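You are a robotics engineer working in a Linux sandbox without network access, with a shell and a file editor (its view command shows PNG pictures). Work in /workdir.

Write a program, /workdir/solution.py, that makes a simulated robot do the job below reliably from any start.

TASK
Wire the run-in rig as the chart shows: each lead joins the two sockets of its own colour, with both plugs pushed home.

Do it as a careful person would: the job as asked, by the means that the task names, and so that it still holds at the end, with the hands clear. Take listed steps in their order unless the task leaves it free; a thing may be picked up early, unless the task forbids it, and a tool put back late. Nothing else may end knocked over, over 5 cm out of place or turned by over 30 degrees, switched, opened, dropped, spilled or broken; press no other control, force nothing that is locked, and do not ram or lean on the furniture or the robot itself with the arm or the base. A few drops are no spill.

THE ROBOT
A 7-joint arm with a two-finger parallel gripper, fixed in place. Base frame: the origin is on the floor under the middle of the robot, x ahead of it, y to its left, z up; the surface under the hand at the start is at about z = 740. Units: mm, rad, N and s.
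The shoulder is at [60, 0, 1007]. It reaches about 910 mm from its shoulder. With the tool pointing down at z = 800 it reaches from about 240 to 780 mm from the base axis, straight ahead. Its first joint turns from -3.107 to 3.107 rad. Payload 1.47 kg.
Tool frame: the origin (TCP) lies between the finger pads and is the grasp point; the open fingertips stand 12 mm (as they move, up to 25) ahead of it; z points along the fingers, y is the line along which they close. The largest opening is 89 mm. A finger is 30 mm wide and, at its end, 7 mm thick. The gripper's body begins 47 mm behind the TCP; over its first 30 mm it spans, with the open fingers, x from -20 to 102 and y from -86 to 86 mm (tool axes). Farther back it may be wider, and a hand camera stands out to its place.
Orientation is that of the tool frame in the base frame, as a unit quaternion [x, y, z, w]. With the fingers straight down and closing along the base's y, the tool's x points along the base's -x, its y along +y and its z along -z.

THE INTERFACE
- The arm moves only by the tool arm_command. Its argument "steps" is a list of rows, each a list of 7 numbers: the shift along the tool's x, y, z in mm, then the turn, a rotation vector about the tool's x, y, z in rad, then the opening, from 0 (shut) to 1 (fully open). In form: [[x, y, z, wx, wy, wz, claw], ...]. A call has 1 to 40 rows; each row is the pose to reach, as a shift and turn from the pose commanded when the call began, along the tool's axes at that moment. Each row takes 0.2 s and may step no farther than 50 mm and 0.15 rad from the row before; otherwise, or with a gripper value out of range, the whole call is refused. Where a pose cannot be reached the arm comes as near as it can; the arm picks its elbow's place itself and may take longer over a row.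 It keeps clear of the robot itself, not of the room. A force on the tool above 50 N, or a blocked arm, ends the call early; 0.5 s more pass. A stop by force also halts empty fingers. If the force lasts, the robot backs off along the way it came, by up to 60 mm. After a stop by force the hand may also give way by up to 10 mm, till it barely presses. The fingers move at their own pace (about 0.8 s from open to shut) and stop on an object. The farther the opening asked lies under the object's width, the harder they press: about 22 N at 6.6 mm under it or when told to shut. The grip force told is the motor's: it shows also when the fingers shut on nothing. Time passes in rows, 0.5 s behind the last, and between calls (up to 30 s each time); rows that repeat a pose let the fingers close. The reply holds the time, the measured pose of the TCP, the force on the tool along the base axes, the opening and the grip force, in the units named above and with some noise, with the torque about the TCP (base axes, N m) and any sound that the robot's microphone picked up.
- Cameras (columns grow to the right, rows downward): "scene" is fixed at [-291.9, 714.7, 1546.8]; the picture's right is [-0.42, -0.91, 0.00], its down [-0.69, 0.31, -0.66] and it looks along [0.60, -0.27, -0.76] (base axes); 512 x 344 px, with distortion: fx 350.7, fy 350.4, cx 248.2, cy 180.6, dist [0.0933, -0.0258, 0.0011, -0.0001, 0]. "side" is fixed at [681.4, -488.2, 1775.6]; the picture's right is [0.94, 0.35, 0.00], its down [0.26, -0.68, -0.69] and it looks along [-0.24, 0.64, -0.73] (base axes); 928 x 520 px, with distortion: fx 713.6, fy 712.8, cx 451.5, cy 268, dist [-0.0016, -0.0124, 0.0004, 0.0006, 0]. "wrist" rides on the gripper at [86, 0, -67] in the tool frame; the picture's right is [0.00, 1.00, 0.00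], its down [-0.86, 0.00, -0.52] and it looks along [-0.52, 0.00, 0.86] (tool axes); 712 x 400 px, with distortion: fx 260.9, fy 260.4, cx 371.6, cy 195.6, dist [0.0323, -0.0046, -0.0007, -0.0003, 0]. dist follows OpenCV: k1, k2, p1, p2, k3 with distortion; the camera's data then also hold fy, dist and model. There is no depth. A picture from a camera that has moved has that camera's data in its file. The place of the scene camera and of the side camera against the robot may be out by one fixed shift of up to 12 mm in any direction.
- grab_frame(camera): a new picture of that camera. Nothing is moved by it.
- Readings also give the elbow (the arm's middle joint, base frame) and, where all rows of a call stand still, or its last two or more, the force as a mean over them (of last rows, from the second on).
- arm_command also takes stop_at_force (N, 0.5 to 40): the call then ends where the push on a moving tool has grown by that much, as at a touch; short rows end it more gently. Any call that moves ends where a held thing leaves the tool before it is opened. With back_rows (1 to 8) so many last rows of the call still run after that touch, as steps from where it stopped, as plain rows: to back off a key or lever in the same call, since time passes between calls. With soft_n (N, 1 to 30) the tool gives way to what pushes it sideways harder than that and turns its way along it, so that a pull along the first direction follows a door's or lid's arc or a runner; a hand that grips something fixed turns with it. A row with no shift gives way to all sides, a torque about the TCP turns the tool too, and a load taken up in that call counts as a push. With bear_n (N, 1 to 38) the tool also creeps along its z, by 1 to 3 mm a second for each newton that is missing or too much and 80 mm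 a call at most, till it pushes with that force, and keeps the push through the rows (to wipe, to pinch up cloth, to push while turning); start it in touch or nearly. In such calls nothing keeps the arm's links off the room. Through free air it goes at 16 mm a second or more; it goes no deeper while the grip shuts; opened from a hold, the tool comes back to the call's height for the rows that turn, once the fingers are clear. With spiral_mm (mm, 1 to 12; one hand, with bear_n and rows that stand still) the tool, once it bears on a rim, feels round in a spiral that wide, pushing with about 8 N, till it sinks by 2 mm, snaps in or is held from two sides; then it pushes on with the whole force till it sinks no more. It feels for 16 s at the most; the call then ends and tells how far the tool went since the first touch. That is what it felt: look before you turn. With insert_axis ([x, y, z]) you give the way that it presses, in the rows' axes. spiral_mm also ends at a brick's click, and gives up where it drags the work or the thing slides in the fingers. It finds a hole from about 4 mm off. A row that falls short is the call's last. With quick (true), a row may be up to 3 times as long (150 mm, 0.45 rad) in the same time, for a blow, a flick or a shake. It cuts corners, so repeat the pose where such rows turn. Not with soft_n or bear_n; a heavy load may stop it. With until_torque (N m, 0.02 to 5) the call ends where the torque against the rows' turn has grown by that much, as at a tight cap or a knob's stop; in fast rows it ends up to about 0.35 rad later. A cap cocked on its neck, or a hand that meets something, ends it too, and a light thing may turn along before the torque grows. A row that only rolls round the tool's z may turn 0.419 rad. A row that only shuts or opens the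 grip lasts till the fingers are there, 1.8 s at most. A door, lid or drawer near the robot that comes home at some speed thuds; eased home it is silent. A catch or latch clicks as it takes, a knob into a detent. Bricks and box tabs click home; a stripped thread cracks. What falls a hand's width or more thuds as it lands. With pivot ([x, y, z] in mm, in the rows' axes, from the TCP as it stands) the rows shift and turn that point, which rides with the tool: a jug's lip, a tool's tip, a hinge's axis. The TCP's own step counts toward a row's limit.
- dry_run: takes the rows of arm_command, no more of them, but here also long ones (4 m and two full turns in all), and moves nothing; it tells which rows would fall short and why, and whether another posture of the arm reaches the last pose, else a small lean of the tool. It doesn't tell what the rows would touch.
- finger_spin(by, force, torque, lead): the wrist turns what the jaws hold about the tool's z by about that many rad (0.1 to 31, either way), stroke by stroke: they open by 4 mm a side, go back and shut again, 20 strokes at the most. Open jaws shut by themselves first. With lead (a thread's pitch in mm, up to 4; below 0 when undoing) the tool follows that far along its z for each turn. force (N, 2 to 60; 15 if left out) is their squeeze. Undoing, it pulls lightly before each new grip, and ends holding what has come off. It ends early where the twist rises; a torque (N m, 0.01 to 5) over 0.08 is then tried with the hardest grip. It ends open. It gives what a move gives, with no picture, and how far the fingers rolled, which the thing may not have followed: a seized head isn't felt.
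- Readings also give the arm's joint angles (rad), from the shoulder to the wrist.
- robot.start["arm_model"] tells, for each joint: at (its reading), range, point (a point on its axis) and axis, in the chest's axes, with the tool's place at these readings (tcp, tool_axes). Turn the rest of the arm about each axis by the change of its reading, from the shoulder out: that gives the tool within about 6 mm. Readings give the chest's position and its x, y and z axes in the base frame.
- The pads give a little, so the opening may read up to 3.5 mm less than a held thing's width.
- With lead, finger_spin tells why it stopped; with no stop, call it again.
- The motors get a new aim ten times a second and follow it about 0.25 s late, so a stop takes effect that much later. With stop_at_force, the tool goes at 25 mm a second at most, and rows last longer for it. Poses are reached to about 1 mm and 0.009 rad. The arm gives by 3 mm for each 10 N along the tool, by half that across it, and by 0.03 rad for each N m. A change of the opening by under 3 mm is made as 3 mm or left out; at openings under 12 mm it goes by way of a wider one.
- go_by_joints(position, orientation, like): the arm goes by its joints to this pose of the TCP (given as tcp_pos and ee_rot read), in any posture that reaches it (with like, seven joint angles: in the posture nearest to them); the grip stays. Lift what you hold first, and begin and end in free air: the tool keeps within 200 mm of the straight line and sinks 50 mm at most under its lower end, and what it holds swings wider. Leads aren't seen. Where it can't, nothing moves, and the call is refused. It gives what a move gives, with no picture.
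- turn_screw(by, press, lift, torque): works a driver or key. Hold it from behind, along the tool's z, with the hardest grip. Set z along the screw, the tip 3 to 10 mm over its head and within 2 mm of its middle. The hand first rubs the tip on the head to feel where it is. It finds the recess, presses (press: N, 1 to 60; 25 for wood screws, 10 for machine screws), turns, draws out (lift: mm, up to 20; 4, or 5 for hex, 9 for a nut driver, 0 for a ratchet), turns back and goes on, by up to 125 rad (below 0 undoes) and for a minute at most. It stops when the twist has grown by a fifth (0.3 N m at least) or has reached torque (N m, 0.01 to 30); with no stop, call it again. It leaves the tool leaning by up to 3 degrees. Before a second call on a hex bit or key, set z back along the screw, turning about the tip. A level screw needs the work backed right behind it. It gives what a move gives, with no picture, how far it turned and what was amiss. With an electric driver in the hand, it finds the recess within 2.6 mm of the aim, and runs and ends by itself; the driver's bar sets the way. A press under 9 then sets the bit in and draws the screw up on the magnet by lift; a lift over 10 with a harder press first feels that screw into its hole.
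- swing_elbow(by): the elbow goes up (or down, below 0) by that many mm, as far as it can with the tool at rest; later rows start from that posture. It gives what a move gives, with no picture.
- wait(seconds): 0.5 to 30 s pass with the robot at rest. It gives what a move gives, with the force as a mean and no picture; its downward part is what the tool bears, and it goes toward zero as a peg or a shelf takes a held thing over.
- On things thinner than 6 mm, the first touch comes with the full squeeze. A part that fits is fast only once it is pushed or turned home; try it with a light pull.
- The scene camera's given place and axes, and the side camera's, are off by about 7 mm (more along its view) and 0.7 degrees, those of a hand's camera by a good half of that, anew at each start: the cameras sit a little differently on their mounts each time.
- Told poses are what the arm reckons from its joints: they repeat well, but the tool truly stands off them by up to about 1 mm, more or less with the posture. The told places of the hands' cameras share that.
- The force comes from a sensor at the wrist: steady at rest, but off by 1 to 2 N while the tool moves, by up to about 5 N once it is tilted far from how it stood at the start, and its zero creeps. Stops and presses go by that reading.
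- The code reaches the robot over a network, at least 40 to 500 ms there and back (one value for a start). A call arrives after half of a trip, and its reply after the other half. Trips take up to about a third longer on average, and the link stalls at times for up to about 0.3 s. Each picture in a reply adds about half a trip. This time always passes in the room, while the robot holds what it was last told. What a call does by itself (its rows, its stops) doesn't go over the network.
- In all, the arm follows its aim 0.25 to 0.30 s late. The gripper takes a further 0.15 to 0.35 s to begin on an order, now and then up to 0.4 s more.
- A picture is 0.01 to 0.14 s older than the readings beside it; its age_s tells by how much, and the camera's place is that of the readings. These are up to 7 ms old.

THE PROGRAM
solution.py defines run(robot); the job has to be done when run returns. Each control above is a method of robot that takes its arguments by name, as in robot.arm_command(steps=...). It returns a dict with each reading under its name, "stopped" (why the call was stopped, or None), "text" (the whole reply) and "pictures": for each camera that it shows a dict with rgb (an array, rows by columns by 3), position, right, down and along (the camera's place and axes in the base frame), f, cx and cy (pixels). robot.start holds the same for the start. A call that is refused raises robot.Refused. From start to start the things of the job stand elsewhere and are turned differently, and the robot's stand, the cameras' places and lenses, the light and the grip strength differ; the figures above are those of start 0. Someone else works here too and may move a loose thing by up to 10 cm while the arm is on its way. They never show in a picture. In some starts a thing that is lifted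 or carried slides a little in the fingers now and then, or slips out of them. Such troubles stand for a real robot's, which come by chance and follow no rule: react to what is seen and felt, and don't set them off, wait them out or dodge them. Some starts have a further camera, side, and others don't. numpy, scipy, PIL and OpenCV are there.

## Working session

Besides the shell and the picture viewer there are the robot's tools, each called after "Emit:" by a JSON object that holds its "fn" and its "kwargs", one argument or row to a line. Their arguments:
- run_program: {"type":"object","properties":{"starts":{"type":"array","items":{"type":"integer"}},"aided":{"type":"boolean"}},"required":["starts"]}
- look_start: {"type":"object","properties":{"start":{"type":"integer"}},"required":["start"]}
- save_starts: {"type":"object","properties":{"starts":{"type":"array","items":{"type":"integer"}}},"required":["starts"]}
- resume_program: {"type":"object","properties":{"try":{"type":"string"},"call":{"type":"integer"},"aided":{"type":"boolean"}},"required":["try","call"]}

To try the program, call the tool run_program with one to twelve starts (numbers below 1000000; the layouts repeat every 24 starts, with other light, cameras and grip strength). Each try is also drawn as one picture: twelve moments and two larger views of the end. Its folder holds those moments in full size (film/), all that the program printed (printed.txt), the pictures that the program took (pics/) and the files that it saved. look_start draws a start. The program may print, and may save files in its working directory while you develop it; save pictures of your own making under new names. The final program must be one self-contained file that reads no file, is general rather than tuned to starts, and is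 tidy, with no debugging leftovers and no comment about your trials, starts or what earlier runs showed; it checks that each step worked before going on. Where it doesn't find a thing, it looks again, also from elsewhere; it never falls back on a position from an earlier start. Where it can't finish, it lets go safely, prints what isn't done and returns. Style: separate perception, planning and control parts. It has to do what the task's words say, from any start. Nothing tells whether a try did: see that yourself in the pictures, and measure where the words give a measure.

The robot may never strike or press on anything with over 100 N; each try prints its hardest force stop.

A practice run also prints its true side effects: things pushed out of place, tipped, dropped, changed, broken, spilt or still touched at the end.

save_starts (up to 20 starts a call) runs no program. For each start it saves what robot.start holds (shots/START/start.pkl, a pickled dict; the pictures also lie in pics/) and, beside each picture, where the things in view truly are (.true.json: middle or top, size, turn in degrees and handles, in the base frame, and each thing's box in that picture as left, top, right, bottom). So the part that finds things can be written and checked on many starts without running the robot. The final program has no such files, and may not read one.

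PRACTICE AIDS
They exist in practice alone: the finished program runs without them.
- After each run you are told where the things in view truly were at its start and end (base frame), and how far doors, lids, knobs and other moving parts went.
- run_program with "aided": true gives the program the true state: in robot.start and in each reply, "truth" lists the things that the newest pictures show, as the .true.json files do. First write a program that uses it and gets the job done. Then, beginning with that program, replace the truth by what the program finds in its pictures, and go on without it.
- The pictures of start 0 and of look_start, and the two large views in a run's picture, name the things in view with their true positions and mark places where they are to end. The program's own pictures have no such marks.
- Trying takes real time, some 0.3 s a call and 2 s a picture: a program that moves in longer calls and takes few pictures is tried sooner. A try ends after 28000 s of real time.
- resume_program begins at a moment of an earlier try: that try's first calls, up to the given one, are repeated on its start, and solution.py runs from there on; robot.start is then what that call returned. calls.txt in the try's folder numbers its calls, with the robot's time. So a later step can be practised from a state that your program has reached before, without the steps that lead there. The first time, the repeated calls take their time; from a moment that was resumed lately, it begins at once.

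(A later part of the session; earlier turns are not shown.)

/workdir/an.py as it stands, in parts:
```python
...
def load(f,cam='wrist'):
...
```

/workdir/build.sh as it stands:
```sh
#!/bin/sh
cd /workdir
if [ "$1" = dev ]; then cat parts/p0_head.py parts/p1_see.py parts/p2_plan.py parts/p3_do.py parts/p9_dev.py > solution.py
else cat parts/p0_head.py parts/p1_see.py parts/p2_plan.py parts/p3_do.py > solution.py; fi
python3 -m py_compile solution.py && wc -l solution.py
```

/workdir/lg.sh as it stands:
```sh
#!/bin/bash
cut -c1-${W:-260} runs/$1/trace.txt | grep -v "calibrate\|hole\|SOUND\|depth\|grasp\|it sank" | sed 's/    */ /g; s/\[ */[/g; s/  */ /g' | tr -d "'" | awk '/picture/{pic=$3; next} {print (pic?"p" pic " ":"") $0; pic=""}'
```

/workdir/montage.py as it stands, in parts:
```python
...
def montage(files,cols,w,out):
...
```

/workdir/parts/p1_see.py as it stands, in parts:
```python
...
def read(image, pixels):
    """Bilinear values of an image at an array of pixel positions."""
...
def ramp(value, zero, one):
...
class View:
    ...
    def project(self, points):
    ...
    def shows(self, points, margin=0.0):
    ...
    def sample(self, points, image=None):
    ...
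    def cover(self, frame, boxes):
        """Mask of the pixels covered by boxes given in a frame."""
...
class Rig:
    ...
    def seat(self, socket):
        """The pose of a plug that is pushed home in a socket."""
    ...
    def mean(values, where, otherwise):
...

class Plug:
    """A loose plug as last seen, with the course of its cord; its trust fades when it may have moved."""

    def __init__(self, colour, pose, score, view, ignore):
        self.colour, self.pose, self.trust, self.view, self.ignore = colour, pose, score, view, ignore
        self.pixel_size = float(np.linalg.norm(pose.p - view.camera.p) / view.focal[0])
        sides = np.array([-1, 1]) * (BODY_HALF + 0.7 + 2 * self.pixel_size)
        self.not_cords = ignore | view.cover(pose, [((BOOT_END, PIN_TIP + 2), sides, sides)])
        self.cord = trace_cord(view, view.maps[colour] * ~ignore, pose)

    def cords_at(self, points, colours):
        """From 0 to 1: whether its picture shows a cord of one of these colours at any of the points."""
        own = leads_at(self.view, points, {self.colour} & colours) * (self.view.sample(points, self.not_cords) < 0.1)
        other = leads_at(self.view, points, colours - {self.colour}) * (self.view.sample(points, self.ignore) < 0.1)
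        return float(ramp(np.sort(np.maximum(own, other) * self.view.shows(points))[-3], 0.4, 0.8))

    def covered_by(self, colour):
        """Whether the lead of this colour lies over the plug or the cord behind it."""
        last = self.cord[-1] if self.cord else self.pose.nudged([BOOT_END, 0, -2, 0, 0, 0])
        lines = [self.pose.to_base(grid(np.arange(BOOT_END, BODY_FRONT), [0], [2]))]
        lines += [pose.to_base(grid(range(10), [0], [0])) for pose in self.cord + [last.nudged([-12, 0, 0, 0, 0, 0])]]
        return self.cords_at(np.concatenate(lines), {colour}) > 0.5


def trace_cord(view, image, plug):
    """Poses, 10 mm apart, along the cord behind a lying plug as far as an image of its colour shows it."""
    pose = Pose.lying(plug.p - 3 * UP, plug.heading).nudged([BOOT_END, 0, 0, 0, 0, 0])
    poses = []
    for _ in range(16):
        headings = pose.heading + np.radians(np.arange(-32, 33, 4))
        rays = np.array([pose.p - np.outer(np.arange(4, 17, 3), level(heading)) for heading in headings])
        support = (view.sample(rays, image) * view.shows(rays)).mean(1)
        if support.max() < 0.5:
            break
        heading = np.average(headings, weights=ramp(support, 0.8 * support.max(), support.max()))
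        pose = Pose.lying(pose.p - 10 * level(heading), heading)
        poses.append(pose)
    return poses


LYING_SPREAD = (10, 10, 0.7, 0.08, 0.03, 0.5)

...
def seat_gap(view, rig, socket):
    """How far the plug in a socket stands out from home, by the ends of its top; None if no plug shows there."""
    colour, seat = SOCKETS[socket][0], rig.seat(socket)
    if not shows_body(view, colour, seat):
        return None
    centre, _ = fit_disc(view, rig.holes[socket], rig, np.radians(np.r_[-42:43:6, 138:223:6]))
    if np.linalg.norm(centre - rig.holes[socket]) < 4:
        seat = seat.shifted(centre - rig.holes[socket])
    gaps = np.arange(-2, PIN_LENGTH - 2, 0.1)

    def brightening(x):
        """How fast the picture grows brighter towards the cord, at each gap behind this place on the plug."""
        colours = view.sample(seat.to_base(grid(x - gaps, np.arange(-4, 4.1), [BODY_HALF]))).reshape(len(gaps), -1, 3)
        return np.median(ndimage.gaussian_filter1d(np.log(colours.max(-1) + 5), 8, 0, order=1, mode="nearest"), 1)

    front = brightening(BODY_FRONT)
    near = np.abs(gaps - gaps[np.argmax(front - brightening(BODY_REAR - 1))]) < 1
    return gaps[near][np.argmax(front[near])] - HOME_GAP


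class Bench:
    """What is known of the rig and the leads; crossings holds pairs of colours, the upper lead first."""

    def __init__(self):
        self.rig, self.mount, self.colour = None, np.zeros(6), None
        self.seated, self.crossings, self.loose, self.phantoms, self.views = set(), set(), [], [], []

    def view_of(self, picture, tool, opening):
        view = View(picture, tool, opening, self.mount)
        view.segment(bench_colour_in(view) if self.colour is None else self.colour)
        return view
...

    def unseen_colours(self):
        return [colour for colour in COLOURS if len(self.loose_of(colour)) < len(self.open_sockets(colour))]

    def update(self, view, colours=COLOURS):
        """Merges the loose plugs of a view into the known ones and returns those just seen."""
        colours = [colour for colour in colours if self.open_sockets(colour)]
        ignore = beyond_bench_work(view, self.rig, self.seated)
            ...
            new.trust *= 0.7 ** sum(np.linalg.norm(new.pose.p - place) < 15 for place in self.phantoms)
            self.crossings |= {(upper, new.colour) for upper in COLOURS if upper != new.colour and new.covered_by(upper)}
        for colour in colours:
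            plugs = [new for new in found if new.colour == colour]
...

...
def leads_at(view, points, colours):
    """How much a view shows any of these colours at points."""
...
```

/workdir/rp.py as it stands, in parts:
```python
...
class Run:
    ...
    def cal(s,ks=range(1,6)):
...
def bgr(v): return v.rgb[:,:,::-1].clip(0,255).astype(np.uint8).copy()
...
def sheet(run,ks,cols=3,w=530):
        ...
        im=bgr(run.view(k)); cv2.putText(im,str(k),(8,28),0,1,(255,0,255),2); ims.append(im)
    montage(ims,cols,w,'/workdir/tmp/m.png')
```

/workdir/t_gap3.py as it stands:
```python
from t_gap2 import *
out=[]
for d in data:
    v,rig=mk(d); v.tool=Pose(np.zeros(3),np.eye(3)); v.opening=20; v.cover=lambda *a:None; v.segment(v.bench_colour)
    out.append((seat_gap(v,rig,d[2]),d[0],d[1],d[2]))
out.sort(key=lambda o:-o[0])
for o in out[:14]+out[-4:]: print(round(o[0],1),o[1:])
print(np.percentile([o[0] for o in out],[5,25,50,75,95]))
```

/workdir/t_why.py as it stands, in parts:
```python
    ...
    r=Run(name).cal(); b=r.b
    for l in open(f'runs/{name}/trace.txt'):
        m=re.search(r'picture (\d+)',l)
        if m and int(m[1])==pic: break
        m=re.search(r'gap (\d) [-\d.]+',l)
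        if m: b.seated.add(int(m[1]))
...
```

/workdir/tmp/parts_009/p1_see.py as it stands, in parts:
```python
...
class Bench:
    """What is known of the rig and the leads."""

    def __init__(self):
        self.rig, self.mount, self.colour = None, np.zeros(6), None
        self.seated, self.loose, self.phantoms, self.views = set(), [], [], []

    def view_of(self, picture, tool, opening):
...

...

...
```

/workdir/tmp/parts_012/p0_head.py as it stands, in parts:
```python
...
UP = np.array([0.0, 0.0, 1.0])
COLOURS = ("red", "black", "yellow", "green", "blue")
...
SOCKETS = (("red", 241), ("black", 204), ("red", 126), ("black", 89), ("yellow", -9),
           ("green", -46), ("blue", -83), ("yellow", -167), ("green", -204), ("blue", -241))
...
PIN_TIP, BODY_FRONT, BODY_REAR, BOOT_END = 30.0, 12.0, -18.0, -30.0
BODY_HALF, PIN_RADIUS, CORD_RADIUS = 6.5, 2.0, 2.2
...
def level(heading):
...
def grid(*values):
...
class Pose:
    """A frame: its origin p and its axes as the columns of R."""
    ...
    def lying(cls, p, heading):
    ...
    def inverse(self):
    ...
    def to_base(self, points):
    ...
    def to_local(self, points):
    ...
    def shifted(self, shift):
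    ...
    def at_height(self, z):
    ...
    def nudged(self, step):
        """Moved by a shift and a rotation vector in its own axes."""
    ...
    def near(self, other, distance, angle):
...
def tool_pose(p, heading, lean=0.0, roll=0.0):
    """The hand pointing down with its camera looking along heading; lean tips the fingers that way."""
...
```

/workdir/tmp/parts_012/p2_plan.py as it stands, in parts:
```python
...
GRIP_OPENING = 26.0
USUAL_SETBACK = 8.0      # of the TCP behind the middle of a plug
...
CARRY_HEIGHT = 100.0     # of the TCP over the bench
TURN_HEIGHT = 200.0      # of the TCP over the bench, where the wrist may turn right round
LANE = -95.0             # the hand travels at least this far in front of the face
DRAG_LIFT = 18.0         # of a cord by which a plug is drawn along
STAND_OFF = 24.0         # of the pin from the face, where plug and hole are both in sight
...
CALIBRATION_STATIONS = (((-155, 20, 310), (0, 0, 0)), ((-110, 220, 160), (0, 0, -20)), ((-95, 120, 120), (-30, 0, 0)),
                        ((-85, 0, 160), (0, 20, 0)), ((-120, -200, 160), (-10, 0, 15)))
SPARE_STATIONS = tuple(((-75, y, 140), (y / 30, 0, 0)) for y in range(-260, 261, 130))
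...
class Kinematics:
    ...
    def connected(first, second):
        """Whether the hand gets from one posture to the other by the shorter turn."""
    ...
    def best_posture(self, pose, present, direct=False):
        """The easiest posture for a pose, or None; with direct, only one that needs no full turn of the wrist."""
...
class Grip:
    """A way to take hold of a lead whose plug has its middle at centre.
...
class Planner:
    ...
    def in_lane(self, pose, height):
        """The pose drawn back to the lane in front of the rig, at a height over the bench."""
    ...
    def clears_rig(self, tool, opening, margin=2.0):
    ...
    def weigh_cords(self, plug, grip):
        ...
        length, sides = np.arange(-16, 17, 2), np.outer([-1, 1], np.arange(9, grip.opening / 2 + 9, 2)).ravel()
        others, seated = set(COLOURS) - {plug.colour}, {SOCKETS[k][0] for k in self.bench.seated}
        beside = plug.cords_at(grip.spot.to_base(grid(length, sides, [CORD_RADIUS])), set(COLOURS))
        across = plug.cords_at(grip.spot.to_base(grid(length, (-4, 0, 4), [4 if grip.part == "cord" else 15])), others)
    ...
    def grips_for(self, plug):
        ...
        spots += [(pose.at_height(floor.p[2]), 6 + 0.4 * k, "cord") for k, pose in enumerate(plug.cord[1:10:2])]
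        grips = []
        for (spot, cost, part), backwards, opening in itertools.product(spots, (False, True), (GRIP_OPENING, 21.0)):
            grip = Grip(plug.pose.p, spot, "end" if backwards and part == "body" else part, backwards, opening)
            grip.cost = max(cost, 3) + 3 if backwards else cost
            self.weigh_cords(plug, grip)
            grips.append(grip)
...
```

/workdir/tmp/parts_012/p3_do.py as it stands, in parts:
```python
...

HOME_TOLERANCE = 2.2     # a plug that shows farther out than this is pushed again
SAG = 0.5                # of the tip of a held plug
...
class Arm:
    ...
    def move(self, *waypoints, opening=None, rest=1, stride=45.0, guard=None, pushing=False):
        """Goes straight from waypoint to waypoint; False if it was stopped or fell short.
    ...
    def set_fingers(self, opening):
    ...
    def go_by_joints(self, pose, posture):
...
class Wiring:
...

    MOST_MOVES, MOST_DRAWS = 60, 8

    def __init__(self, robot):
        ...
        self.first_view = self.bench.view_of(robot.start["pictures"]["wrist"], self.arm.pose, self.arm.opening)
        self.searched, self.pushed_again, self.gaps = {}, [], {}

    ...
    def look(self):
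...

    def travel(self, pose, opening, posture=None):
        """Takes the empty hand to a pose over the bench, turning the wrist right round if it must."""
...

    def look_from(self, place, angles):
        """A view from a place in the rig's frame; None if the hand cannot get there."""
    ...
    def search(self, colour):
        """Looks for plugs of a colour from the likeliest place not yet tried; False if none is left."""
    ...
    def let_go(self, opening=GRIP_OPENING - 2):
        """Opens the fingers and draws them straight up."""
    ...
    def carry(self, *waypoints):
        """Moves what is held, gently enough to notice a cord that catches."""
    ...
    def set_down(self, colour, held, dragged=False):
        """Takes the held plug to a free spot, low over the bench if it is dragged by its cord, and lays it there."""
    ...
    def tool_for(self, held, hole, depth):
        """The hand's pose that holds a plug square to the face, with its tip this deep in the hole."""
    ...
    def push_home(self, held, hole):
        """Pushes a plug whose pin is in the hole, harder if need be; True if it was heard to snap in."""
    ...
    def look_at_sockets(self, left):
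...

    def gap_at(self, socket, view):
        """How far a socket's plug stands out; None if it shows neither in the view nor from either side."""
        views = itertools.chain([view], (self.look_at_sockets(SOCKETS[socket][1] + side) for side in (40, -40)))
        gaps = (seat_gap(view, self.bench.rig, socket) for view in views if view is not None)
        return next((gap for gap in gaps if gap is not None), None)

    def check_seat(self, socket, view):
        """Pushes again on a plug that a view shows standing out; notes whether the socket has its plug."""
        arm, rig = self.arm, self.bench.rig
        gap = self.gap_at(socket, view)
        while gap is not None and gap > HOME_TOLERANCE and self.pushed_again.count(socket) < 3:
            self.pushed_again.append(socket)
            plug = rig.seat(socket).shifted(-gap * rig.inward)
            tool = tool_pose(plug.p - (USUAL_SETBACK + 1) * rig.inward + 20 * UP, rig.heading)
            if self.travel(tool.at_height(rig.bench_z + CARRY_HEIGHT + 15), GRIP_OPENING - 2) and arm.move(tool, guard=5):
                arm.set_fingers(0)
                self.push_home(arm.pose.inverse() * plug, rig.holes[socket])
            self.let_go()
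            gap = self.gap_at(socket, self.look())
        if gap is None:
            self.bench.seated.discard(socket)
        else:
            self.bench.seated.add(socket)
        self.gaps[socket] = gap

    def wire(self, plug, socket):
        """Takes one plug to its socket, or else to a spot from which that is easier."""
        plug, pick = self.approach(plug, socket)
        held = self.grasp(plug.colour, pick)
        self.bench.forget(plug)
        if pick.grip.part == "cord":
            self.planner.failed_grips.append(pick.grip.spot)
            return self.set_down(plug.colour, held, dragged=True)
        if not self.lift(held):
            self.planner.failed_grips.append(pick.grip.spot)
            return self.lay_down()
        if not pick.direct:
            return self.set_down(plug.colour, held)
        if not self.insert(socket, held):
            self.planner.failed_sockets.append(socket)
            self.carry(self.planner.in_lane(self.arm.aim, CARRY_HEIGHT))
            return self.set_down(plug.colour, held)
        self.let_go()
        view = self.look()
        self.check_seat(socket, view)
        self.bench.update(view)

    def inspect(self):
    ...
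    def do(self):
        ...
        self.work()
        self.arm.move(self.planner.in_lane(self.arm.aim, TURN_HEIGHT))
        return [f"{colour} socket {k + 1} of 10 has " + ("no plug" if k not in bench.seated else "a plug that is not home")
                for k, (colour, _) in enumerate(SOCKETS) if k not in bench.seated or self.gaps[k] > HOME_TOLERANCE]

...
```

```bash
cd /workdir && python3 - <<'E'
def sub(path, old, new):
    s=open(path).read(); assert s.count(old)==1,(path,old,s.count(old)); open(path,'w').write(s.replace(old,new))
P1,P2,P3='parts/p1_see.py','parts/p2_plan.py','parts/p3_do.py'
sub(P1,'rig.holes[socket]) < 4:','rig.holes[socket]) < 6:')
# --- Plug
s=open(P1).read()
a=s.index('class Plug:'); b=s.index('LYING_SPREAD =')
s=s[:a]+'''class Plug:
    """A loose plug as last seen, with the course of its cord; its trust fades when it may have moved."""

    def __init__(self, colour, pose, score, view, ignore):
        self.colour, self.pose, self.trust, self.view = colour, pose, score, view
        self.pixel_size = float(np.linalg.norm(pose.p - view.camera.p) / view.focal[0])
        margin = 0.7 + 2 * self.pixel_size
        body, pin = (np.array([-1, 1]) * (half + margin) for half in (BODY_HALF, PIN_RADIUS))
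        self.not_others = ignore | view.cover(pose, [((BODY_FRONT, PIN_TIP + 2), pin, pin)])
        self.not_own = ignore | view.cover(pose, [((BOOT_END, PIN_TIP + 2), body, body)])
        others = np.max([view.maps[name] for name in COLOURS if name != colour], 0)
        self.cord = trace_cord(view, np.maximum(view.maps[colour], 0.6 * others) * ~ignore, pose)

    def cords_at(self, points, colours):
        """From 0 to 1: whether its picture shows a cord of one of these colours at any of the points."""
        view = self.view
        own = leads_at(view, points, {self.colour} & colours) * (view.sample(points, self.not_own) < 0.1)
        other = leads_at(view, points, colours - {self.colour}) * (view.sample(points, self.not_others) < 0.1)
        return float(ramp(np.sort(np.maximum(own, other) * view.shows(points))[-3], 0.4, 0.8))

    def covered_by(self, colour):
        """Whether the lead of this colour lies over the plug or the cord behind it."""
        last = self.cord[-1] if self.cord else self.pose.nudged([BOOT_END, 0, -2, 0, 0, 0])
        lines = [self.pose.to_base(grid(np.arange(BOOT_END, BODY_FRONT), [0], [2]))]
        lines += [pose.to_base(grid(range(10), [0], [0])) for pose in self.cord + [last.nudged([-12, 0, 0, 0, 0, 0])]]
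        return self.cords_at(np.concatenate(lines), {colour}) > 0.5

    def under_loop(self, colours):
        """Whether its picture, taken in line with it, shows a lead of one of these colours hanging over its body."""
        over = self.pose.to_base(grid(np.arange(-24, 9, 2), (-4, 0, 4), [9]))
        return abs(self.pose.to_local(self.view.camera.p)[1]) < 25 and self.cords_at(over, colours) > 0.5


def trace_cord(view, image, plug):
    """Poses, 10 mm apart, along the cord behind a lying plug, as far as an image shows it or what may hide it."""
    pose = Pose.lying(plug.p - 3 * UP, plug.heading).nudged([BOOT_END, 0, 0, 0, 0, 0])
    poses = []
    for _ in range(16):
        headings = pose.heading + np.radians(np.arange(-32, 33, 4))
        rays = np.array([pose.p - np.outer(np.arange(4, 17, 3), level(heading)) for heading in headings])
        support = (view.sample(rays, image) * view.shows(rays)).mean(1)
        if support.max() < 0.5:
            break
        heading = np.average(headings, weights=ramp(support, 0.8 * support.max(), support.max()))
        pose = Pose.lying(pose.p - 10 * level(heading), heading)
        poses.append(pose)
    return poses


'''+s[b:]
open(P1,'w').write(s)
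sub(P1,'''    """What is known of the rig and the leads; crossings holds pairs of colours, the upper lead first."""
''','''    """What is known of the rig and the leads.

    crossings holds pairs of colours, the upper lead first; phantoms the places where a closer look found no plug;
    under_loops those where the loop of a seated lead hangs over a plug.
    """
''')
sub(P1,'''        self.seated, self.crossings, self.loose, self.phantoms, self.views = set(), set(), [], [], []
''','''        self.seated, self.crossings = set(), set()
        self.loose, self.phantoms, self.under_loops, self.views = [], [], [], []
''')
sub(P1,'''    def unseen_colours(self):''','''    def seated_colours(self):
        return {SOCKETS[k][0] for k in self.seated}

    def unseen_colours(self):''')
sub(P1,'''            self.crossings |= {(upper, new.colour) for upper in COLOURS if upper != new.colour and new.covered_by(upper)}
''','''            others = set(COLOURS) - {new.colour}
            self.crossings |= {(upper, new.colour) for upper in others if new.covered_by(upper)}
            if new.under_loop(others & self.seated_colours()):
                self.under_loops.append(new.pose.p)
''')
sub(P2,'''        others, seated = set(COLOURS) - {plug.colour}, {SOCKETS[k][0] for k in self.bench.seated}
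''','''        others, seated = set(COLOURS) - {plug.colour}, self.bench.seated_colours()
''')
sub(P2,'''        grips = []
        for (spot, cost, part), backwards, opening in itertools.product(spots, (False, True), (GRIP_OPENING, 21.0)):
            grip = Grip(plug.pose.p, spot, "end" if backwards and part == "body" else part, backwards, opening)
            grip.cost = max(cost, 3) + 3 if backwards else cost
''','''        under_loop = any(np.linalg.norm(plug.pose.p - place) < 10 for place in self.bench.under_loops)
        grips = []
        for (spot, cost, part), backwards, opening in itertools.product(spots, (False, True), (GRIP_OPENING, 21.0)):
            grip = Grip(plug.pose.p, spot, "end" if backwards and part == "body" else part, backwards, opening)
            grip.cost = max(cost, 3) + 3 if backwards else cost
            grip.crowding = 9.0 * (under_loop and part != "cord")
''')
sub(P2,'''TURN_HEIGHT = 200.0      # of the TCP over the bench, where the wrist may turn right round
''','''TRAVEL_HEIGHT = 215.0    # of the TCP over the bench, where no loop of cord reaches the fingers
''')
sub(P2,'''                        ((-85, 0, 160), (0, 20, 0)), ((-120, -200, 160), (-10, 0, 15)))''',
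'''                        ((-85, 0, 160), (0, 20, 0)), ((-50, -46, 85), (0, 0, 0)), ((-120, -200, 160), (-10, 0, 15)))''')
# --- control
s=open(P3).read()
a=s.index('    def travel('); b=s.index('    def look_from(')
s=s[:a]+'''    def aloft(self, pose):
        return pose.at_height(max(pose.p[2], self.bench.rig.bench_z + TRAVEL_HEIGHT))

    def travel(self, pose, opening, posture=None):
        """Takes the empty hand up, across and down to a pose, turning the wrist right round if it must."""
        arm, planner = self.arm, self.planner
        posture = self.kinematics.best_posture(pose, arm.joints) if posture is None else posture
        if posture is None or not planner.clears_rig(pose, opening):
            return False
        if self.kinematics.connected(arm.joints, posture):
            way = [] if arm.aim.near(pose, 30, 0.4) else [self.aloft(arm.aim), self.aloft(pose)]
            if arm.move(*way, pose, opening=opening):
                return True
        arm.move(self.aloft(arm.aim), planner.in_lane(arm.aim, TRAVEL_HEIGHT), opening=opening)
        return arm.go_by_joints(planner.in_lane(pose, TRAVEL_HEIGHT), posture) and arm.move(self.aloft(pose), pose)

'''+s[b:]
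a=s.index('    def gap_at('); b=s.index('    def wire(')
s=s[:a]+'''    def gap_at(self, socket, view):
        """How far a socket's plug stands out, or None; unless the view shows it home, also judged from either side."""
        rig = self.bench.rig
        gaps = [view and seat_gap(view, rig, socket)]
        if gaps[0] is None or gaps[0] > HOME_TOLERANCE:
            views = [self.look_at_sockets(SOCKETS[socket][1] + side) for side in (30, -30)]
            gaps += [seat_gap(view, rig, socket) for view in views if view is not None]
        gaps = [gap for gap in gaps if gap is not None]
        return float(np.median(gaps)) if gaps else None

    def grasp_in_socket(self, socket, gap):
        """Takes hold of a plug that stands out of its socket; returns its pose in the tool frame, or None."""
        arm, rig = self.arm, self.bench.rig
        plug = rig.seat(socket).shifted(-gap * rig.inward)
        tool = tool_pose(plug.p - (USUAL_SETBACK + 1) * rig.inward + 20 * UP, rig.heading)
        if self.travel(tool.shifted(45 * UP), GRIP_OPENING - 2) and arm.move(tool, guard=5):
            arm.set_fingers(0)
            return arm.pose.inverse() * plug
        return None

    def give_up(self, socket, held):
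        """Takes a plug that would not go in away from its socket and lays it down, to begin afresh."""
        self.planner.failed_sockets.append(socket)
        self.carry(self.planner.in_lane(self.arm.aim, CARRY_HEIGHT))
        self.set_down(SOCKETS[socket][0], held)

    def check_seat(self, socket, view):
        """Notes whether a socket has its plug. One that stands out is pushed again, and pulled out if that fails."""
        hole, seated = self.bench.rig.holes[socket], self.bench.seated
        gap = self.gap_at(socket, view)
        while gap is not None and gap > HOME_TOLERANCE and self.reseated.count(socket) < self.MOST_RESEATS:
            self.reseated.append(socket)
            held = self.grasp_in_socket(socket, gap)
            if held is not None and self.reseated.count(socket) % 3 == 0:
                seated.discard(socket)
                self.arm.move(self.tool_for(held, hole, -STAND_OFF), stride=4, guard=25)
                return self.give_up(socket, held)
            if held is not None:
                self.push_home(held, hole)
            self.let_go()
            gap = self.gap_at(socket, self.look())
        if gap is None:
            seated.discard(socket)
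        else:
            seated.add(socket)
        self.gaps[socket] = gap

'''+s[b:]
open(P3,'w').write(s)
sub(P3,'''            self.planner.failed_sockets.append(socket)
            self.carry(self.planner.in_lane(self.arm.aim, CARRY_HEIGHT))
            return self.set_down(plug.colour, held)
        self.let_go()
        view = self.look()
        self.check_seat(socket, view)
        self.bench.update(view)
''','''            return self.give_up(socket, held)
        self.let_go()
        view = self.look()
        self.bench.seated.add(socket)
        self.bench.update(view)
        self.check_seat(socket, view)
''')
sub(P3,'HOME_TOLERANCE = 2.2 ','HOME_TOLERANCE = 1.3 ')
sub(P3,'MOST_MOVES, MOST_DRAWS = 60, 8','MOST_MOVES, MOST_DRAWS, MOST_RESEATS = 60, 8, 8')
sub(P3,'self.searched, self.pushed_again, self.gaps','self.searched, self.reseated, self.gaps')
sub(P3,'self.arm.move(self.planner.in_lane(self.arm.aim, TURN_HEIGHT))','self.arm.move(self.aloft(self.arm.aim), self.planner.in_lane(self.arm.aim, TRAVEL_HEIGHT))')
E
grep -n "TURN_HEIGHT\|\.ignore" parts/*; python3 t_gap3.py | head -12; python3 t_why.py "[('012_start57',29,'yellow',4),('012_start49',42,'black',3),('012_start49',41,'black',3)]"; cat mkresume.py
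```

```text
6.5 ('011_start11', 14, 7)
5.7 ('012_start49', 44, 3)
3.2 ('012_start57', 42, 5)
2.6 ('012_start49', 45, 3)
2.1 ('012_start55', 43, 1)
2.0 ('011_start25', 41, 9)
1.6 ('012_start49', 48, 3)
1.0 ('011_start24', 47, 9)
1.0 ('012_start49', 46, 9)
0.7 ('012_start57', 8, 3)
0.7 ('012_start57', 43, 6)
0.6 ('011_start11', 31, 0)
012_start57 29 8
   cord 110 26.0  8.8 1.6 9.3
   cord 110 21.0  9.1 1.5 9.6
   cord 90 26.0  11.3 4.5 11.6
   cord 90 21.0  11.5 4.3 11.9
   cord 110 26.0 back 11.8 1.6 11.8
   cord 110 21.0 back 12.1 1.5 12.1
   cord 90 26.0 back 14.3 4.5 14.8
012_start49 42 16
   cord 117 26.0  7.6 0.0 7.6
   cord 117 21.0  8.0 0.0 8.0
   cord 105 26.0  9.0 1.8 9.0
   cord 105 21.0  9.0 1.4 9.0
   cord 88 21.0  10.5 3.3 10.5
   cord 117 26.0 back 10.6 0.0 11.1
   cord 117 21.0 back 11.0 0.0 11.5
012_start49 41 2
   body 15 26.0  3.9 3.0 3.9
   body 15 21.0  4.6 3.3 4.6
   body 8 26.0  4.9 4.9 4.9
   body 8 21.0  7.5 7.1 7.5
   end 15 26.0 back 9.0 3.0 9.0
   end 15 21.0 back 9.7 3.3 9.7
   end 8 26.0 back 10.9 4.9 10.9
"""Appends to the dev build the state needed to go on from a moment of an earlier run: name, seated sockets."""
import sys,subprocess
from rp import *
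r=Run(sys.argv[1]).cal(); st=r.log[0][2]
subprocess.run(['./build.sh','dev'])
keep={k:st[k] for k in ('arm_model','chest position','chest axes')}
open('solution.py','a').write(f'''
def run(robot):
    rec = Recorder.__new__(Recorder); rec.r, rec.Refused, rec.n = robot, robot.Refused, 0
    rec.start = dict({keep!r}, **robot.start); rec.start['pictures'] = robot.grab_frame(camera='wrist')['pictures']
    _LOG.append(('start', None, dict(rec.start, pictures=None)))
    try:
        w = _W[0] = Wiring(rec); b = w.bench
        b.rig, b.mount, b.colour = Rig({r.b.rig.holes.tolist()}), np.array({r.b.mount.tolist()}), np.array({r.b.colour.tolist()}, np.float32)
        b.seated = set({sys.argv[2]}); w.gaps = {{k: 0 for k in b.seated}}
        w.find_rig = w.survey = lambda: True
        print(w.do())
    except Exception:
        print(traceback.format_exc())
    finally:
        pickle.dump(_LOG, open('log.pkl', 'wb'))
''')
```

```bash
cd /workdir && cat > t_tr.py <<'E'
from rp import *
ims=[]
for name,pic,col in eval(sys.argv[1]):
    r=Run(name).cal(); b=r.b
    for l in open(f'runs/{name}/trace.txt'):
        m=re.search(r'picture (\d+)',l)
        if m and int(m[1])==pic: break
        m=re.search(r'gap (\d) [-\d.]+',l)
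        if m: b.seated.add(int(m[1]))
    v=r.view(pic); ps=b.update(v,[col]); im=bgr(v)
    for p in ps:
        for c in p.cord: cv2.circle(im,tuple(np.round(v.project(c.p)).astype(int).tolist()),2,(255,255,0),-1)
    cv2.putText(im,str(pic),(8,28),0,1,(255,0,255),2); ims.append(im)
montage(ims,2,712,'/workdir/tmp/m.png')
E
python3 t_tr.py "[('012_start49',40,'black'),('012_start49',41,'black')]"
```

```text
(no output)
```

View /workdir/tmp/m.png

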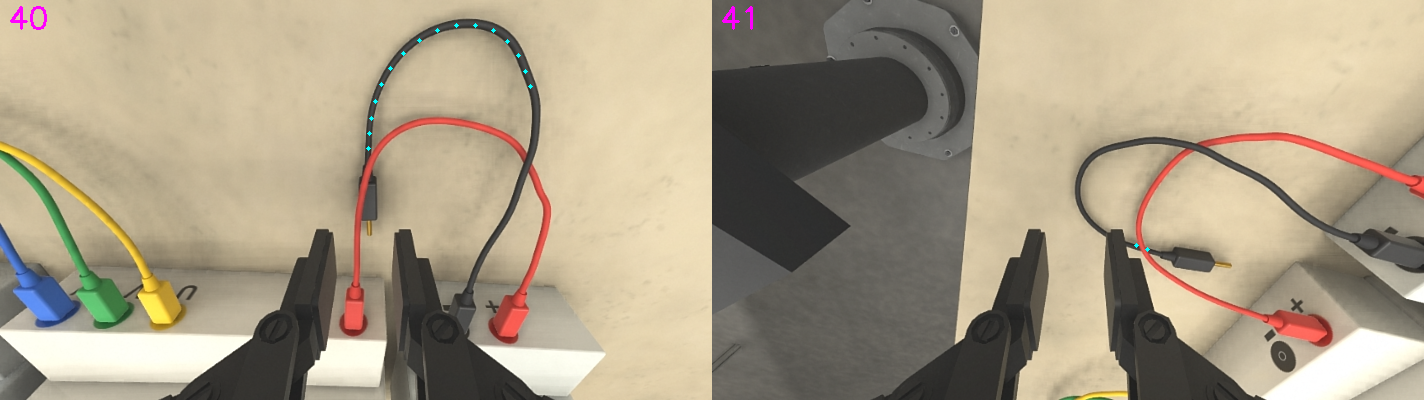

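```bash
cd /workdir && python3 - <<'E'
def sub(path, old, new):
    s=open(path).read(); assert s.count(old)==1,(path,old,s.count(old)); open(path,'w').write(s.replace(old,new))
P1,P2,P3='parts/p1_see.py','parts/p2_plan.py','parts/p3_do.py'
sub(P1,'''        others = np.max([view.maps[name] for name in COLOURS if name != colour], 0)
        self.cord = trace_cord(view, np.maximum(view.maps[colour], 0.6 * others) * ~ignore, pose)
''','''        self.cord = trace_cord(view, colour, pose, ignore)
''')
sub(P1,'''def trace_cord(view, image, plug):
    """Poses, 10 mm apart, along the cord behind a lying plug, as far as an image shows it or what may hide it."""
    pose = Pose.lying(plug.p - 3 * UP, plug.heading).nudged([BOOT_END, 0, 0, 0, 0, 0])
    poses = []
    for _ in range(16):
''','''def trace_cord(view, colour, plug, ignore):
    """Poses, 10 mm apart, where the cord behind a lying plug shows; short hidden stretches are bridged."""
    own = view.maps[colour] * ~ignore
    image = np.maximum(own, 0.6 * np.max([ignore] + list(view.maps.values()), 0))
    pose = Pose.lying(plug.p - 3 * UP, plug.heading).nudged([BOOT_END, 0, 0, 0, 0, 0])
    poses, hidden = [], 0
    for _ in range(16):
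''')
sub(P1,'''        if support.max() < 0.5:
            break
        heading = np.average(headings, weights=ramp(support, 0.8 * support.max(), support.max()))
        pose = Pose.lying(pose.p - 10 * level(heading), heading)
        poses.append(pose)
''','''        if support.max() < 0.5 or hidden > 3:
            break
        heading = np.average(headings, weights=ramp(support, 0.8 * support.max(), support.max()))
        pose = Pose.lying(pose.p - 10 * level(heading), heading)
        if view.sample(pose.to_base(grid([0], (-1.5, 0, 1.5), [0])), own).max() > 0.5:
            poses.append(pose)
        else:
            hidden += 1
''')
sub(P3,'''        if gap is None:
            seated.discard(socket)
        else:
            seated.add(socket)
        self.gaps[socket] = gap
''','''        if gap is None:
            seated.discard(socket)
        elif gap <= HOME_TOLERANCE:
            self.home.add(socket)
''')
sub(P3,'''        gap = self.gap_at(socket, view)
        while gap''','''        self.home.discard(socket)
        gap = self.gap_at(socket, view)
        while gap''')
sub(P3,'self.searched, self.reseated, self.gaps = {}, [], {}','self.searched, self.reseated, self.home = {}, [], set()')
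sub(P3,'if k not in bench.seated or self.gaps[k] > HOME_TOLERANCE]','if k not in self.home]')
sub(P3,'"""Notes whether a socket has its plug. One that stands out is pushed again, and pulled out if that fails."""','"""Notes whether a socket\'s plug is home. One that stands out is pushed again, and pulled out if that fails."""')
sub('mkresume.py','w.gaps = {{k: 0 for k in b.seated}}','w.home = set(b.seated)')
E
python3 t_tr.py "[('012_start49',41,'black'),('012_start57',29,'yellow'),('011_start10',26,'yellow'),('011_start8',40,'green')]"; python3 t_why.py "[('012_start49',41,'black',3)]"; sed -n '183,188p;200,206p' runs/012_start49/calls.txt; sed -n '131,134p' runs/012_start57/calls.txt;  grep "picture 2[89]" runs/012_start57/trace.txt
```

```text
012_start49 41 13
   body 15 26.0  3.9 3.0 3.9
   body 15 21.0  4.6 3.3 4.6
   body 8 26.0  4.9 4.9 4.9
   cord 111 26.0  7.2 0.4 7.2
   cord 120 26.0  7.2 0.0 7.2
   cord 111 21.0  7.4 0.2 7.4
   body 8 21.0  7.5 7.1 7.5
183 559.7 s grab_frame
184 563.9 s arm_command
185 564.3 s grab_frame
186 570.3 s arm_command
187 570.7 s grab_frame
188 572.9 s arm_command
200 602.3 s arm_command
201 604.4 s arm_command
202 605.8 s arm_command
203 608.4 s arm_command
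204 609.7 s arm_command
205 610.1 s grab_frame
206 612.1 s arm_command
131 364.9 s arm_command
132 365.0 s grab_frame
133 369.9 s arm_command
134 370.0 s grab_frame
 364.9    picture 28 call 132
 369.9    picture 29 call 134
```

View /workdir/tmp/m.png

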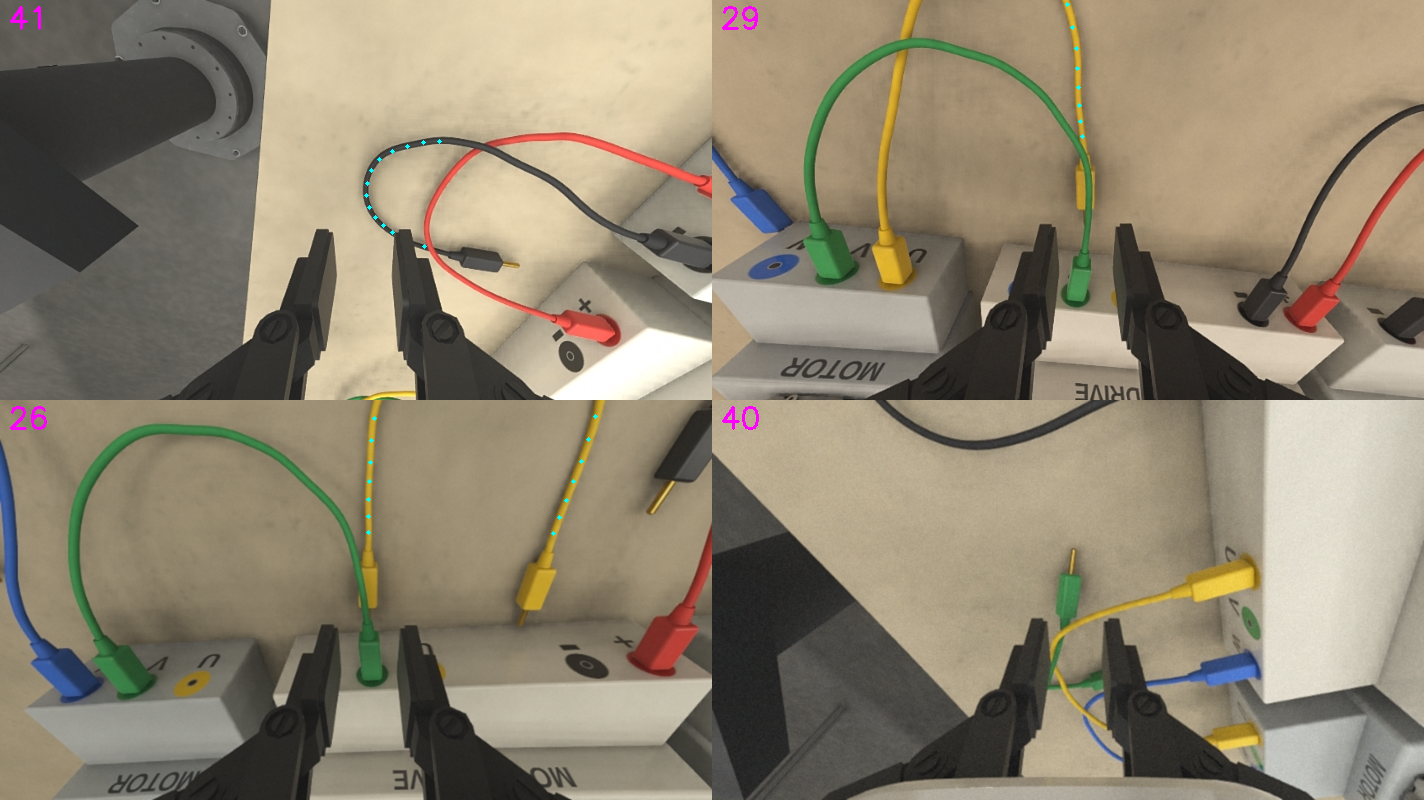

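```bash
cd /workdir && python3 mkresume.py 012_start49 "[0,1,2,3,4,5,6,7,8,9]"
```

```text
1726 solution.py
```

Emit:
{"fn": "resume_program", "kwargs": {
  "try": "012_start49",
  "call": 204,
  "aided": true
}}

```text
start 49: the program ran to its end; ended at 984 s after 148 calls; force stops 2, the hardest at 74 N; side effects: none; picture: runs/013_start49/film.png
truly, at the start (base frame, mm): red lead middle [175.0, 447.0, 744.0]; red plug middle [116.0, 553.0, 746.0], turned 1.0 degrees; red plug middle [236.0, 531.0, 746.0], turned 2.0 degrees; black lead middle [206.0, 475.0, 743.0]; black plug middle [211.0, 588.0, 746.0], turned -34.0 degrees; black plug middle [306.0, 522.0, 746.0], turned -33.0 degrees; yellow lead middle [307.0, 411.0, 743.0]; yellow plug middle [368.0, 513.0, 746.0], turned -70.0 degrees; yellow plug middle [407.0, 403.0, 746.0], turned -70.0 degrees; green lead middle [308.0, 260.0, 742.0]; green plug middle [323.0, 371.0, 747.0], turned -39.0 degrees; green plug middle [413.0, 299.0, 746.0], turned -39.0 degrees; blue lead middle [579.0, 188.0, 743.0]; blue plug middle [658.0, 267.0, 746.0], turned -76.0 degrees; blue plug middle [686.0, 154.0, 746.0], turned -76.0 degrees
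truly, at the end (base frame, mm): red lead middle [278.0, 527.0, 793.0]; red plug middle [281.0, 649.0, 786.0], turned -45.0 degrees; red plug middle [362.0, 568.0, 786.0], turned -45.0 degrees; black lead middle [286.0, 511.0, 785.0]; black plug middle [307.0, 623.0, 786.0], turned -45.0 degrees; black plug middle [389.0, 542.0, 786.0], turned -45.0 degrees; yellow lead middle [461.0, 345.0, 775.0]; yellow plug middle [458.0, 472.0, 786.0], turned -45.0 degrees; yellow plug middle [570.0, 361.0, 786.0], turned -45.0 degrees; green lead middle [476.0, 326.0, 773.0]; green plug middle [484.0, 446.0, 786.0], turned -45.0 degrees; green plug middle [596.0, 335.0, 786.0], turned -45.0 degrees; blue lead middle [503.0, 301.0, 771.0]; blue plug middle [510.0, 420.0, 786.0], turned -45.0 degrees; blue plug middle [622.0, 309.0, 786.0], turned -45.0 degrees
Trying again: a black plug is not where it was seen
Trying again: a black plug is not where it was seen
Trying again: a black plug is not where it was seen
Trying again: a black plug is not where it was seen
Trying again: a black plug is not where it was seen
[]
```

```bash
cd /workdir && W=230 ./lg.sh 013_start49 | cut -c1-200; ls runs/013_start49/pics | grep wrist.png | tr '\n' ' '
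```

```text
 0.0 MOVE None []
p1  614.8 gap 8 -0.1
 614.8 gap 9 0.9
 614.8 gap 7 0.1
p2  619.2 gap 4 0.3
 619.2 gap 5 0.2
 619.2 gap 6 -0.6
p3  623.5 gap 2 0.5
 623.5 gap 3 5.4
p5  629.8 gap 3 5.6
 629.8 gap 3 5.8
 638.8 shut 13.2
p6  649.7 gap 3 2.7
p8  657.0 gap 3 1.7
 657.0 NO BODY
 657.0 gap 3 None
 666.2 shut 13.6
 671.8 STOP call 30 force [-2.8, -2.4, 3.6] 13.2
p9  677.2 gap 3 2.3
p11  685.3 gap 3 1.3
 685.3 gap 3 1.4
 694.7 shut 12.8
 700.8 set down [-100. 80. 6.5] h0
 705.4 STOP call 44 force [-0.1, 6.5, -2.5] 13.2
 707.3 STOP call 45 force [-0.3, 4.5, -1.4] 12.8
p12  710.8 loose ; kept 0
 716.8 STOP call 49 stopped in row 4: the force on the tool passed its limit at 58 N (the readings are from after the stop); the commanded pose is now the measured one [3.4, 10.1, -13.0] 68.8
 719.2 STOP call 50 stopped in row 3: the force on the tool passed its limit at 74 N (the readings are from after the stop); the commanded pose is now the measured one [3.5, 8.9, -14.0] 77.2
 721.3 by joints [1.054, 0.48, 0.288, 1.454, -0.138, 1.23, -2.567]
p13  723.4 gap 0 1.3
p15  731.5 gap 0 1.5
 731.5 gap 0 1.4
 740.3 shut 13.2
p16  751.3 gap 0 0.5
 751.3 gap 1 0.1
p17  755.4 loose *bla [-130.7 100.3 6.6] h-43 0.98 ; kept 0
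 755.4 search black True
 755.4 MOVE (black, [-130.7 100.3 6.6] h-43, 0.98, 3) []
 755.4 pick (body, set 8, 26.0, 5.3, lean 0, direct, , 3.9 3.9 3.9, [-0. -2.1])
p18  761.5 loose *bla [-131.6 100.5 6.8] h-44 0.96 ; kept 0
 761.5 pick (cord, set 108, 26.0, 0.8, lean 0, STAGE, , 0.0 7.2 7.7, [-0. -1.3])
p19  768.5 loose ; kept 1
 768.5 SETBACK a black plug is not where it was seen
p20  774.9 loose *bla [-131.1 100.8 6.7] h-44 0.65 ; kept 0
 774.9 search black True
 774.9 MOVE (black, [-131.1 100.8 6.7] h-44, 0.65, 3) []
 774.9 pick (cord, set 108, 26.0, 0.8, lean 0, STAGE, , 0.0 7.2 7.2, [-0. -1.3])
p21  782.7 loose ; kept 1
 782.7 SETBACK a black plug is not where it was seen
 782.7 MOVE None []
p22  788.5 loose *bla [-131. 100.8 6.7] h-43 0.42 ; kept 0
 788.5 search black True
 788.5 MOVE (black, [-131. 100.8 6.7] h-43, 0.42, 3) []
 788.5 pick (body, set 8, 21.0, 1.5, lean 0, direct, , 1.2 1.6 1.6, [-0. -2.1])
p23  793.5 loose *bla [-131.9 100.5 6.6] h-44 0.32 ; kept 0
 793.5 pick (cord, set 108, 26.0, 0.8, lean 0, STAGE, , 0.0 7.2 7.7, [-0. -1.3])
p24  802.0 loose ; kept 1
 802.0 SETBACK a black plug is not where it was seen
 802.0 MOVE None []
p25  808.3 loose ; kept 0
 808.3 search black True
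 808.3 MOVE None []
p26  816.0 loose *bla [-131.8 100.4 6.5] h-44 0.33 ; kept 0
 816.0 search black True
 816.0 MOVE (black, [-131.8 100.4 6.5] h-44, 0.33, 3) []
 816.0 pick (body, set 8, 26.0, 5.3, lean 0, direct, , 12.9 12.9 12.9, [-0. -2.1])
p27  820.9 loose *bla [-131.6 100.7 6.8] h-44 0.33 ; kept 0
 820.9 pick (cord, set 108, 26.0, 0.8, lean 0, STAGE, , 0.0 7.2 7.7, [-0. -1.3])
p28  828.5 loose ; kept 1
 828.5 SETBACK a black plug is not where it was seen
 828.5 MOVE None []
p29  833.7 loose ; kept 0
 833.7 search black True
 833.7 MOVE None []
p30  841.2 loose ; kept 0
 841.2 search black True
 841.2 MOVE None []
p31  846.0 loose ; kept 0
 846.0 search black True
 846.0 MOVE None []
 846.0 search black False
 846.0 TUG black {red: 1580, black: 824, yellow: 2119, green: 2681, blue: 2188} [([-196.8 190.6 0. ] h-80, False, np.float64(4.4), np.float64(0.0)), ([-196.7 190. 0. ] h-79, False, np.float64(4.4), np
 846.0 pick (cord, set 109, 30.0, 0.8, lean 0, STAGE, , 0.0 4.4 4.4, [-0. -1.2])
 864.0 shut 2.8
 864.0 set down [-180. 220. 6.5] h-65
 873.1 STOP call 102 force [4.2, 2.4, 0.3] 2.8
p32  879.5 loose *bla [-167.3 189.3 6.8] h-26 0.62 ; kept 0
 879.5 MOVE (black, [-167.3 189.3 6.8] h-26, 0.62, 3) []
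 879.5 pick (body, set 22, 26.0, 1.5, lean 0, direct, , 0.1 2.6 2.6, [-0. -2.2])
p33  885.6 loose *bla [-242.5 230.7 7.3] h-124 0.68 ; kept 0
 885.6 SETBACK a black plug is not where it was seen
 885.6 MOVE (black, [-242.5 230.7 7.3] h-124, 0.68, 3) []
 885.6 pick (body, set 8, 26.0, 1.5, lean 0, direct, , 0.0 0.0 0.0, [-0. -0.3])
p34  894.5 loose *bla [-242.8 232.1 6.8] h-125 0.71 ; kept 0
 894.5 pick (body, set 8, 26.0, 1.5, lean 0, direct, , 0.0 0.0 0.0, [-0. -0.3])
 905.0 shut 13.2
p35  921.0 pin [0. 0. 0.6] pitch 0.9
p36  934.2 loose ; kept 0
 934.2 gap 3 0.1
 934.2 MOVE None []
p37  939.2 gap 8 -0.1
 939.2 gap 9 0.8
 939.2 gap 7 0.0
p38  943.7 gap 4 0.4
 943.7 gap 5 -0.1
 943.7 gap 6 -0.4
p39  948.0 gap 2 2.5
p41  956.0 gap 2 2.4
 956.0 gap 2 2.2
 964.8 shut 13.6
p42  976.9 gap 2 0.4
 976.9 gap 3 -0.1
p43  981.3 gap 0 0.2
 981.3 gap 1 0.5
246_wrist.png 248_wrist.png 250_wrist.png 252_wrist.png 254_wrist.png 256_wrist.png 267_wrist.png 269_wrist.png 271_wrist.png 282_wrist.png 284_wrist.png 286_wrist.png 297_wrist.png 302_wrist.png 304_wrist.png 306_wrist.png 317_wrist.png 319_wrist.png 321_wrist.png 323_wrist.png 325_wrist.png 327_wrist.png 330_wrist.png 332_wrist.png 334_wrist.png 336_wrist.png 338_wrist.png 340_wrist.png 342_wrist.png 345_wrist.png 347_wrist.png 349_wrist.png 359_wrist.png 361_wrist.png 364_wrist.png 370_wrist.png 378_wrist.png 380_wrist.png 382_wrist.png 384_wrist.png 386_wrist.png 388_wrist.png 399_wrist.png 401_wrist.png 
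```

```bash
cd /workdir && cat > t_raw.py <<'E'
import sys,glob,cv2
from montage import montage
fs=sorted(glob.glob(f'runs/{sys.argv[1]}/pics/*_wrist.png')); ims=[]
for k in sys.argv[2].split(','):
    im=cv2.imread(fs[int(k)]); cv2.putText(im,k,(8,28),0,1,(255,0,255),2); ims.append(im)
montage(ims,int(sys.argv[3]),int(sys.argv[4]),'/workdir/tmp/m.png')
E
python3 t_raw.py 013_start49 9,12,13,17,18,19 2 712; python3 - <<'E'
import pickle,numpy as np
np.set_printoptions(precision=0,suppress=True)
L=pickle.load(open('/workdir/runs/013_start49/log.pkl','rb'))
for i in range(40,53):
    n,kw,r=L[i]
    if 'tcp_pos' in r: print(i,n,r['t'],r['tcp_pos'],r['contact_force'],r['opening'],len(kw.get('steps',[])),np.array(kw.get('steps',[[0]])[-1])[:3])
E
```

```text
40 arm_command 692.1 [381.5, 533.3, 805.7] [0.6, 1.2, 0.6] 23.6 3 [ 0. -0. 45.]
41 arm_command 694.7 [381.1, 532.8, 805.9] [-0.8, -0.9, 0.1] 12.8 4 [0. 0. 0.]
42 arm_command 698.0 [353.0, 504.4, 805.4] [0.7, 1.6, -0.6] 13.6 12 [41.  0. -0.]
43 arm_command 700.8 [329.9, 482.0, 839.2] [0.4, 3.7, -1.2] 13.6 2 [ 32.  -0. -34.]
44 arm_command 705.4 [325.1, 473.2, 839.4] [-0.1, 6.5, -2.5] 13.2 2 [14. -9.  0.]
45 arm_command 707.3 [327.0, 472.9, 826.6] [-0.3, 4.5, -1.4] 12.8 2 [ 0.  0. 73.]
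46 arm_command 709.4 [326.8, 471.3, 826.2] [0.6, 2.3, -0.7] 24.0 4 [0. 0. 0.]
47 arm_command 710.8 [326.0, 472.7, 854.2] [0.0, 5.4, -2.6] 24.4 2 [  0.   0. -28.]
49 arm_command 716.8 [332.2, 476.1, 897.4] [3.4, 10.1, -13.0] 68.8 12 [-69. 137. -10.]
50 arm_command 719.2 [335.8, 478.5, 903.7] [3.5, 8.9, -14.0] 77.2 5 [ -1.  -2. -57.]
51 go_by_joints 721.3 [235.6, 575.7, 954.4] [0.6, 1.3, -0.3] 78.0 0 [0]
52 arm_command 723.4 [278.0, 618.2, 864.1] [0.6, 1.0, -0.3] 88.8 6 [-60.  -0.  90.]
```

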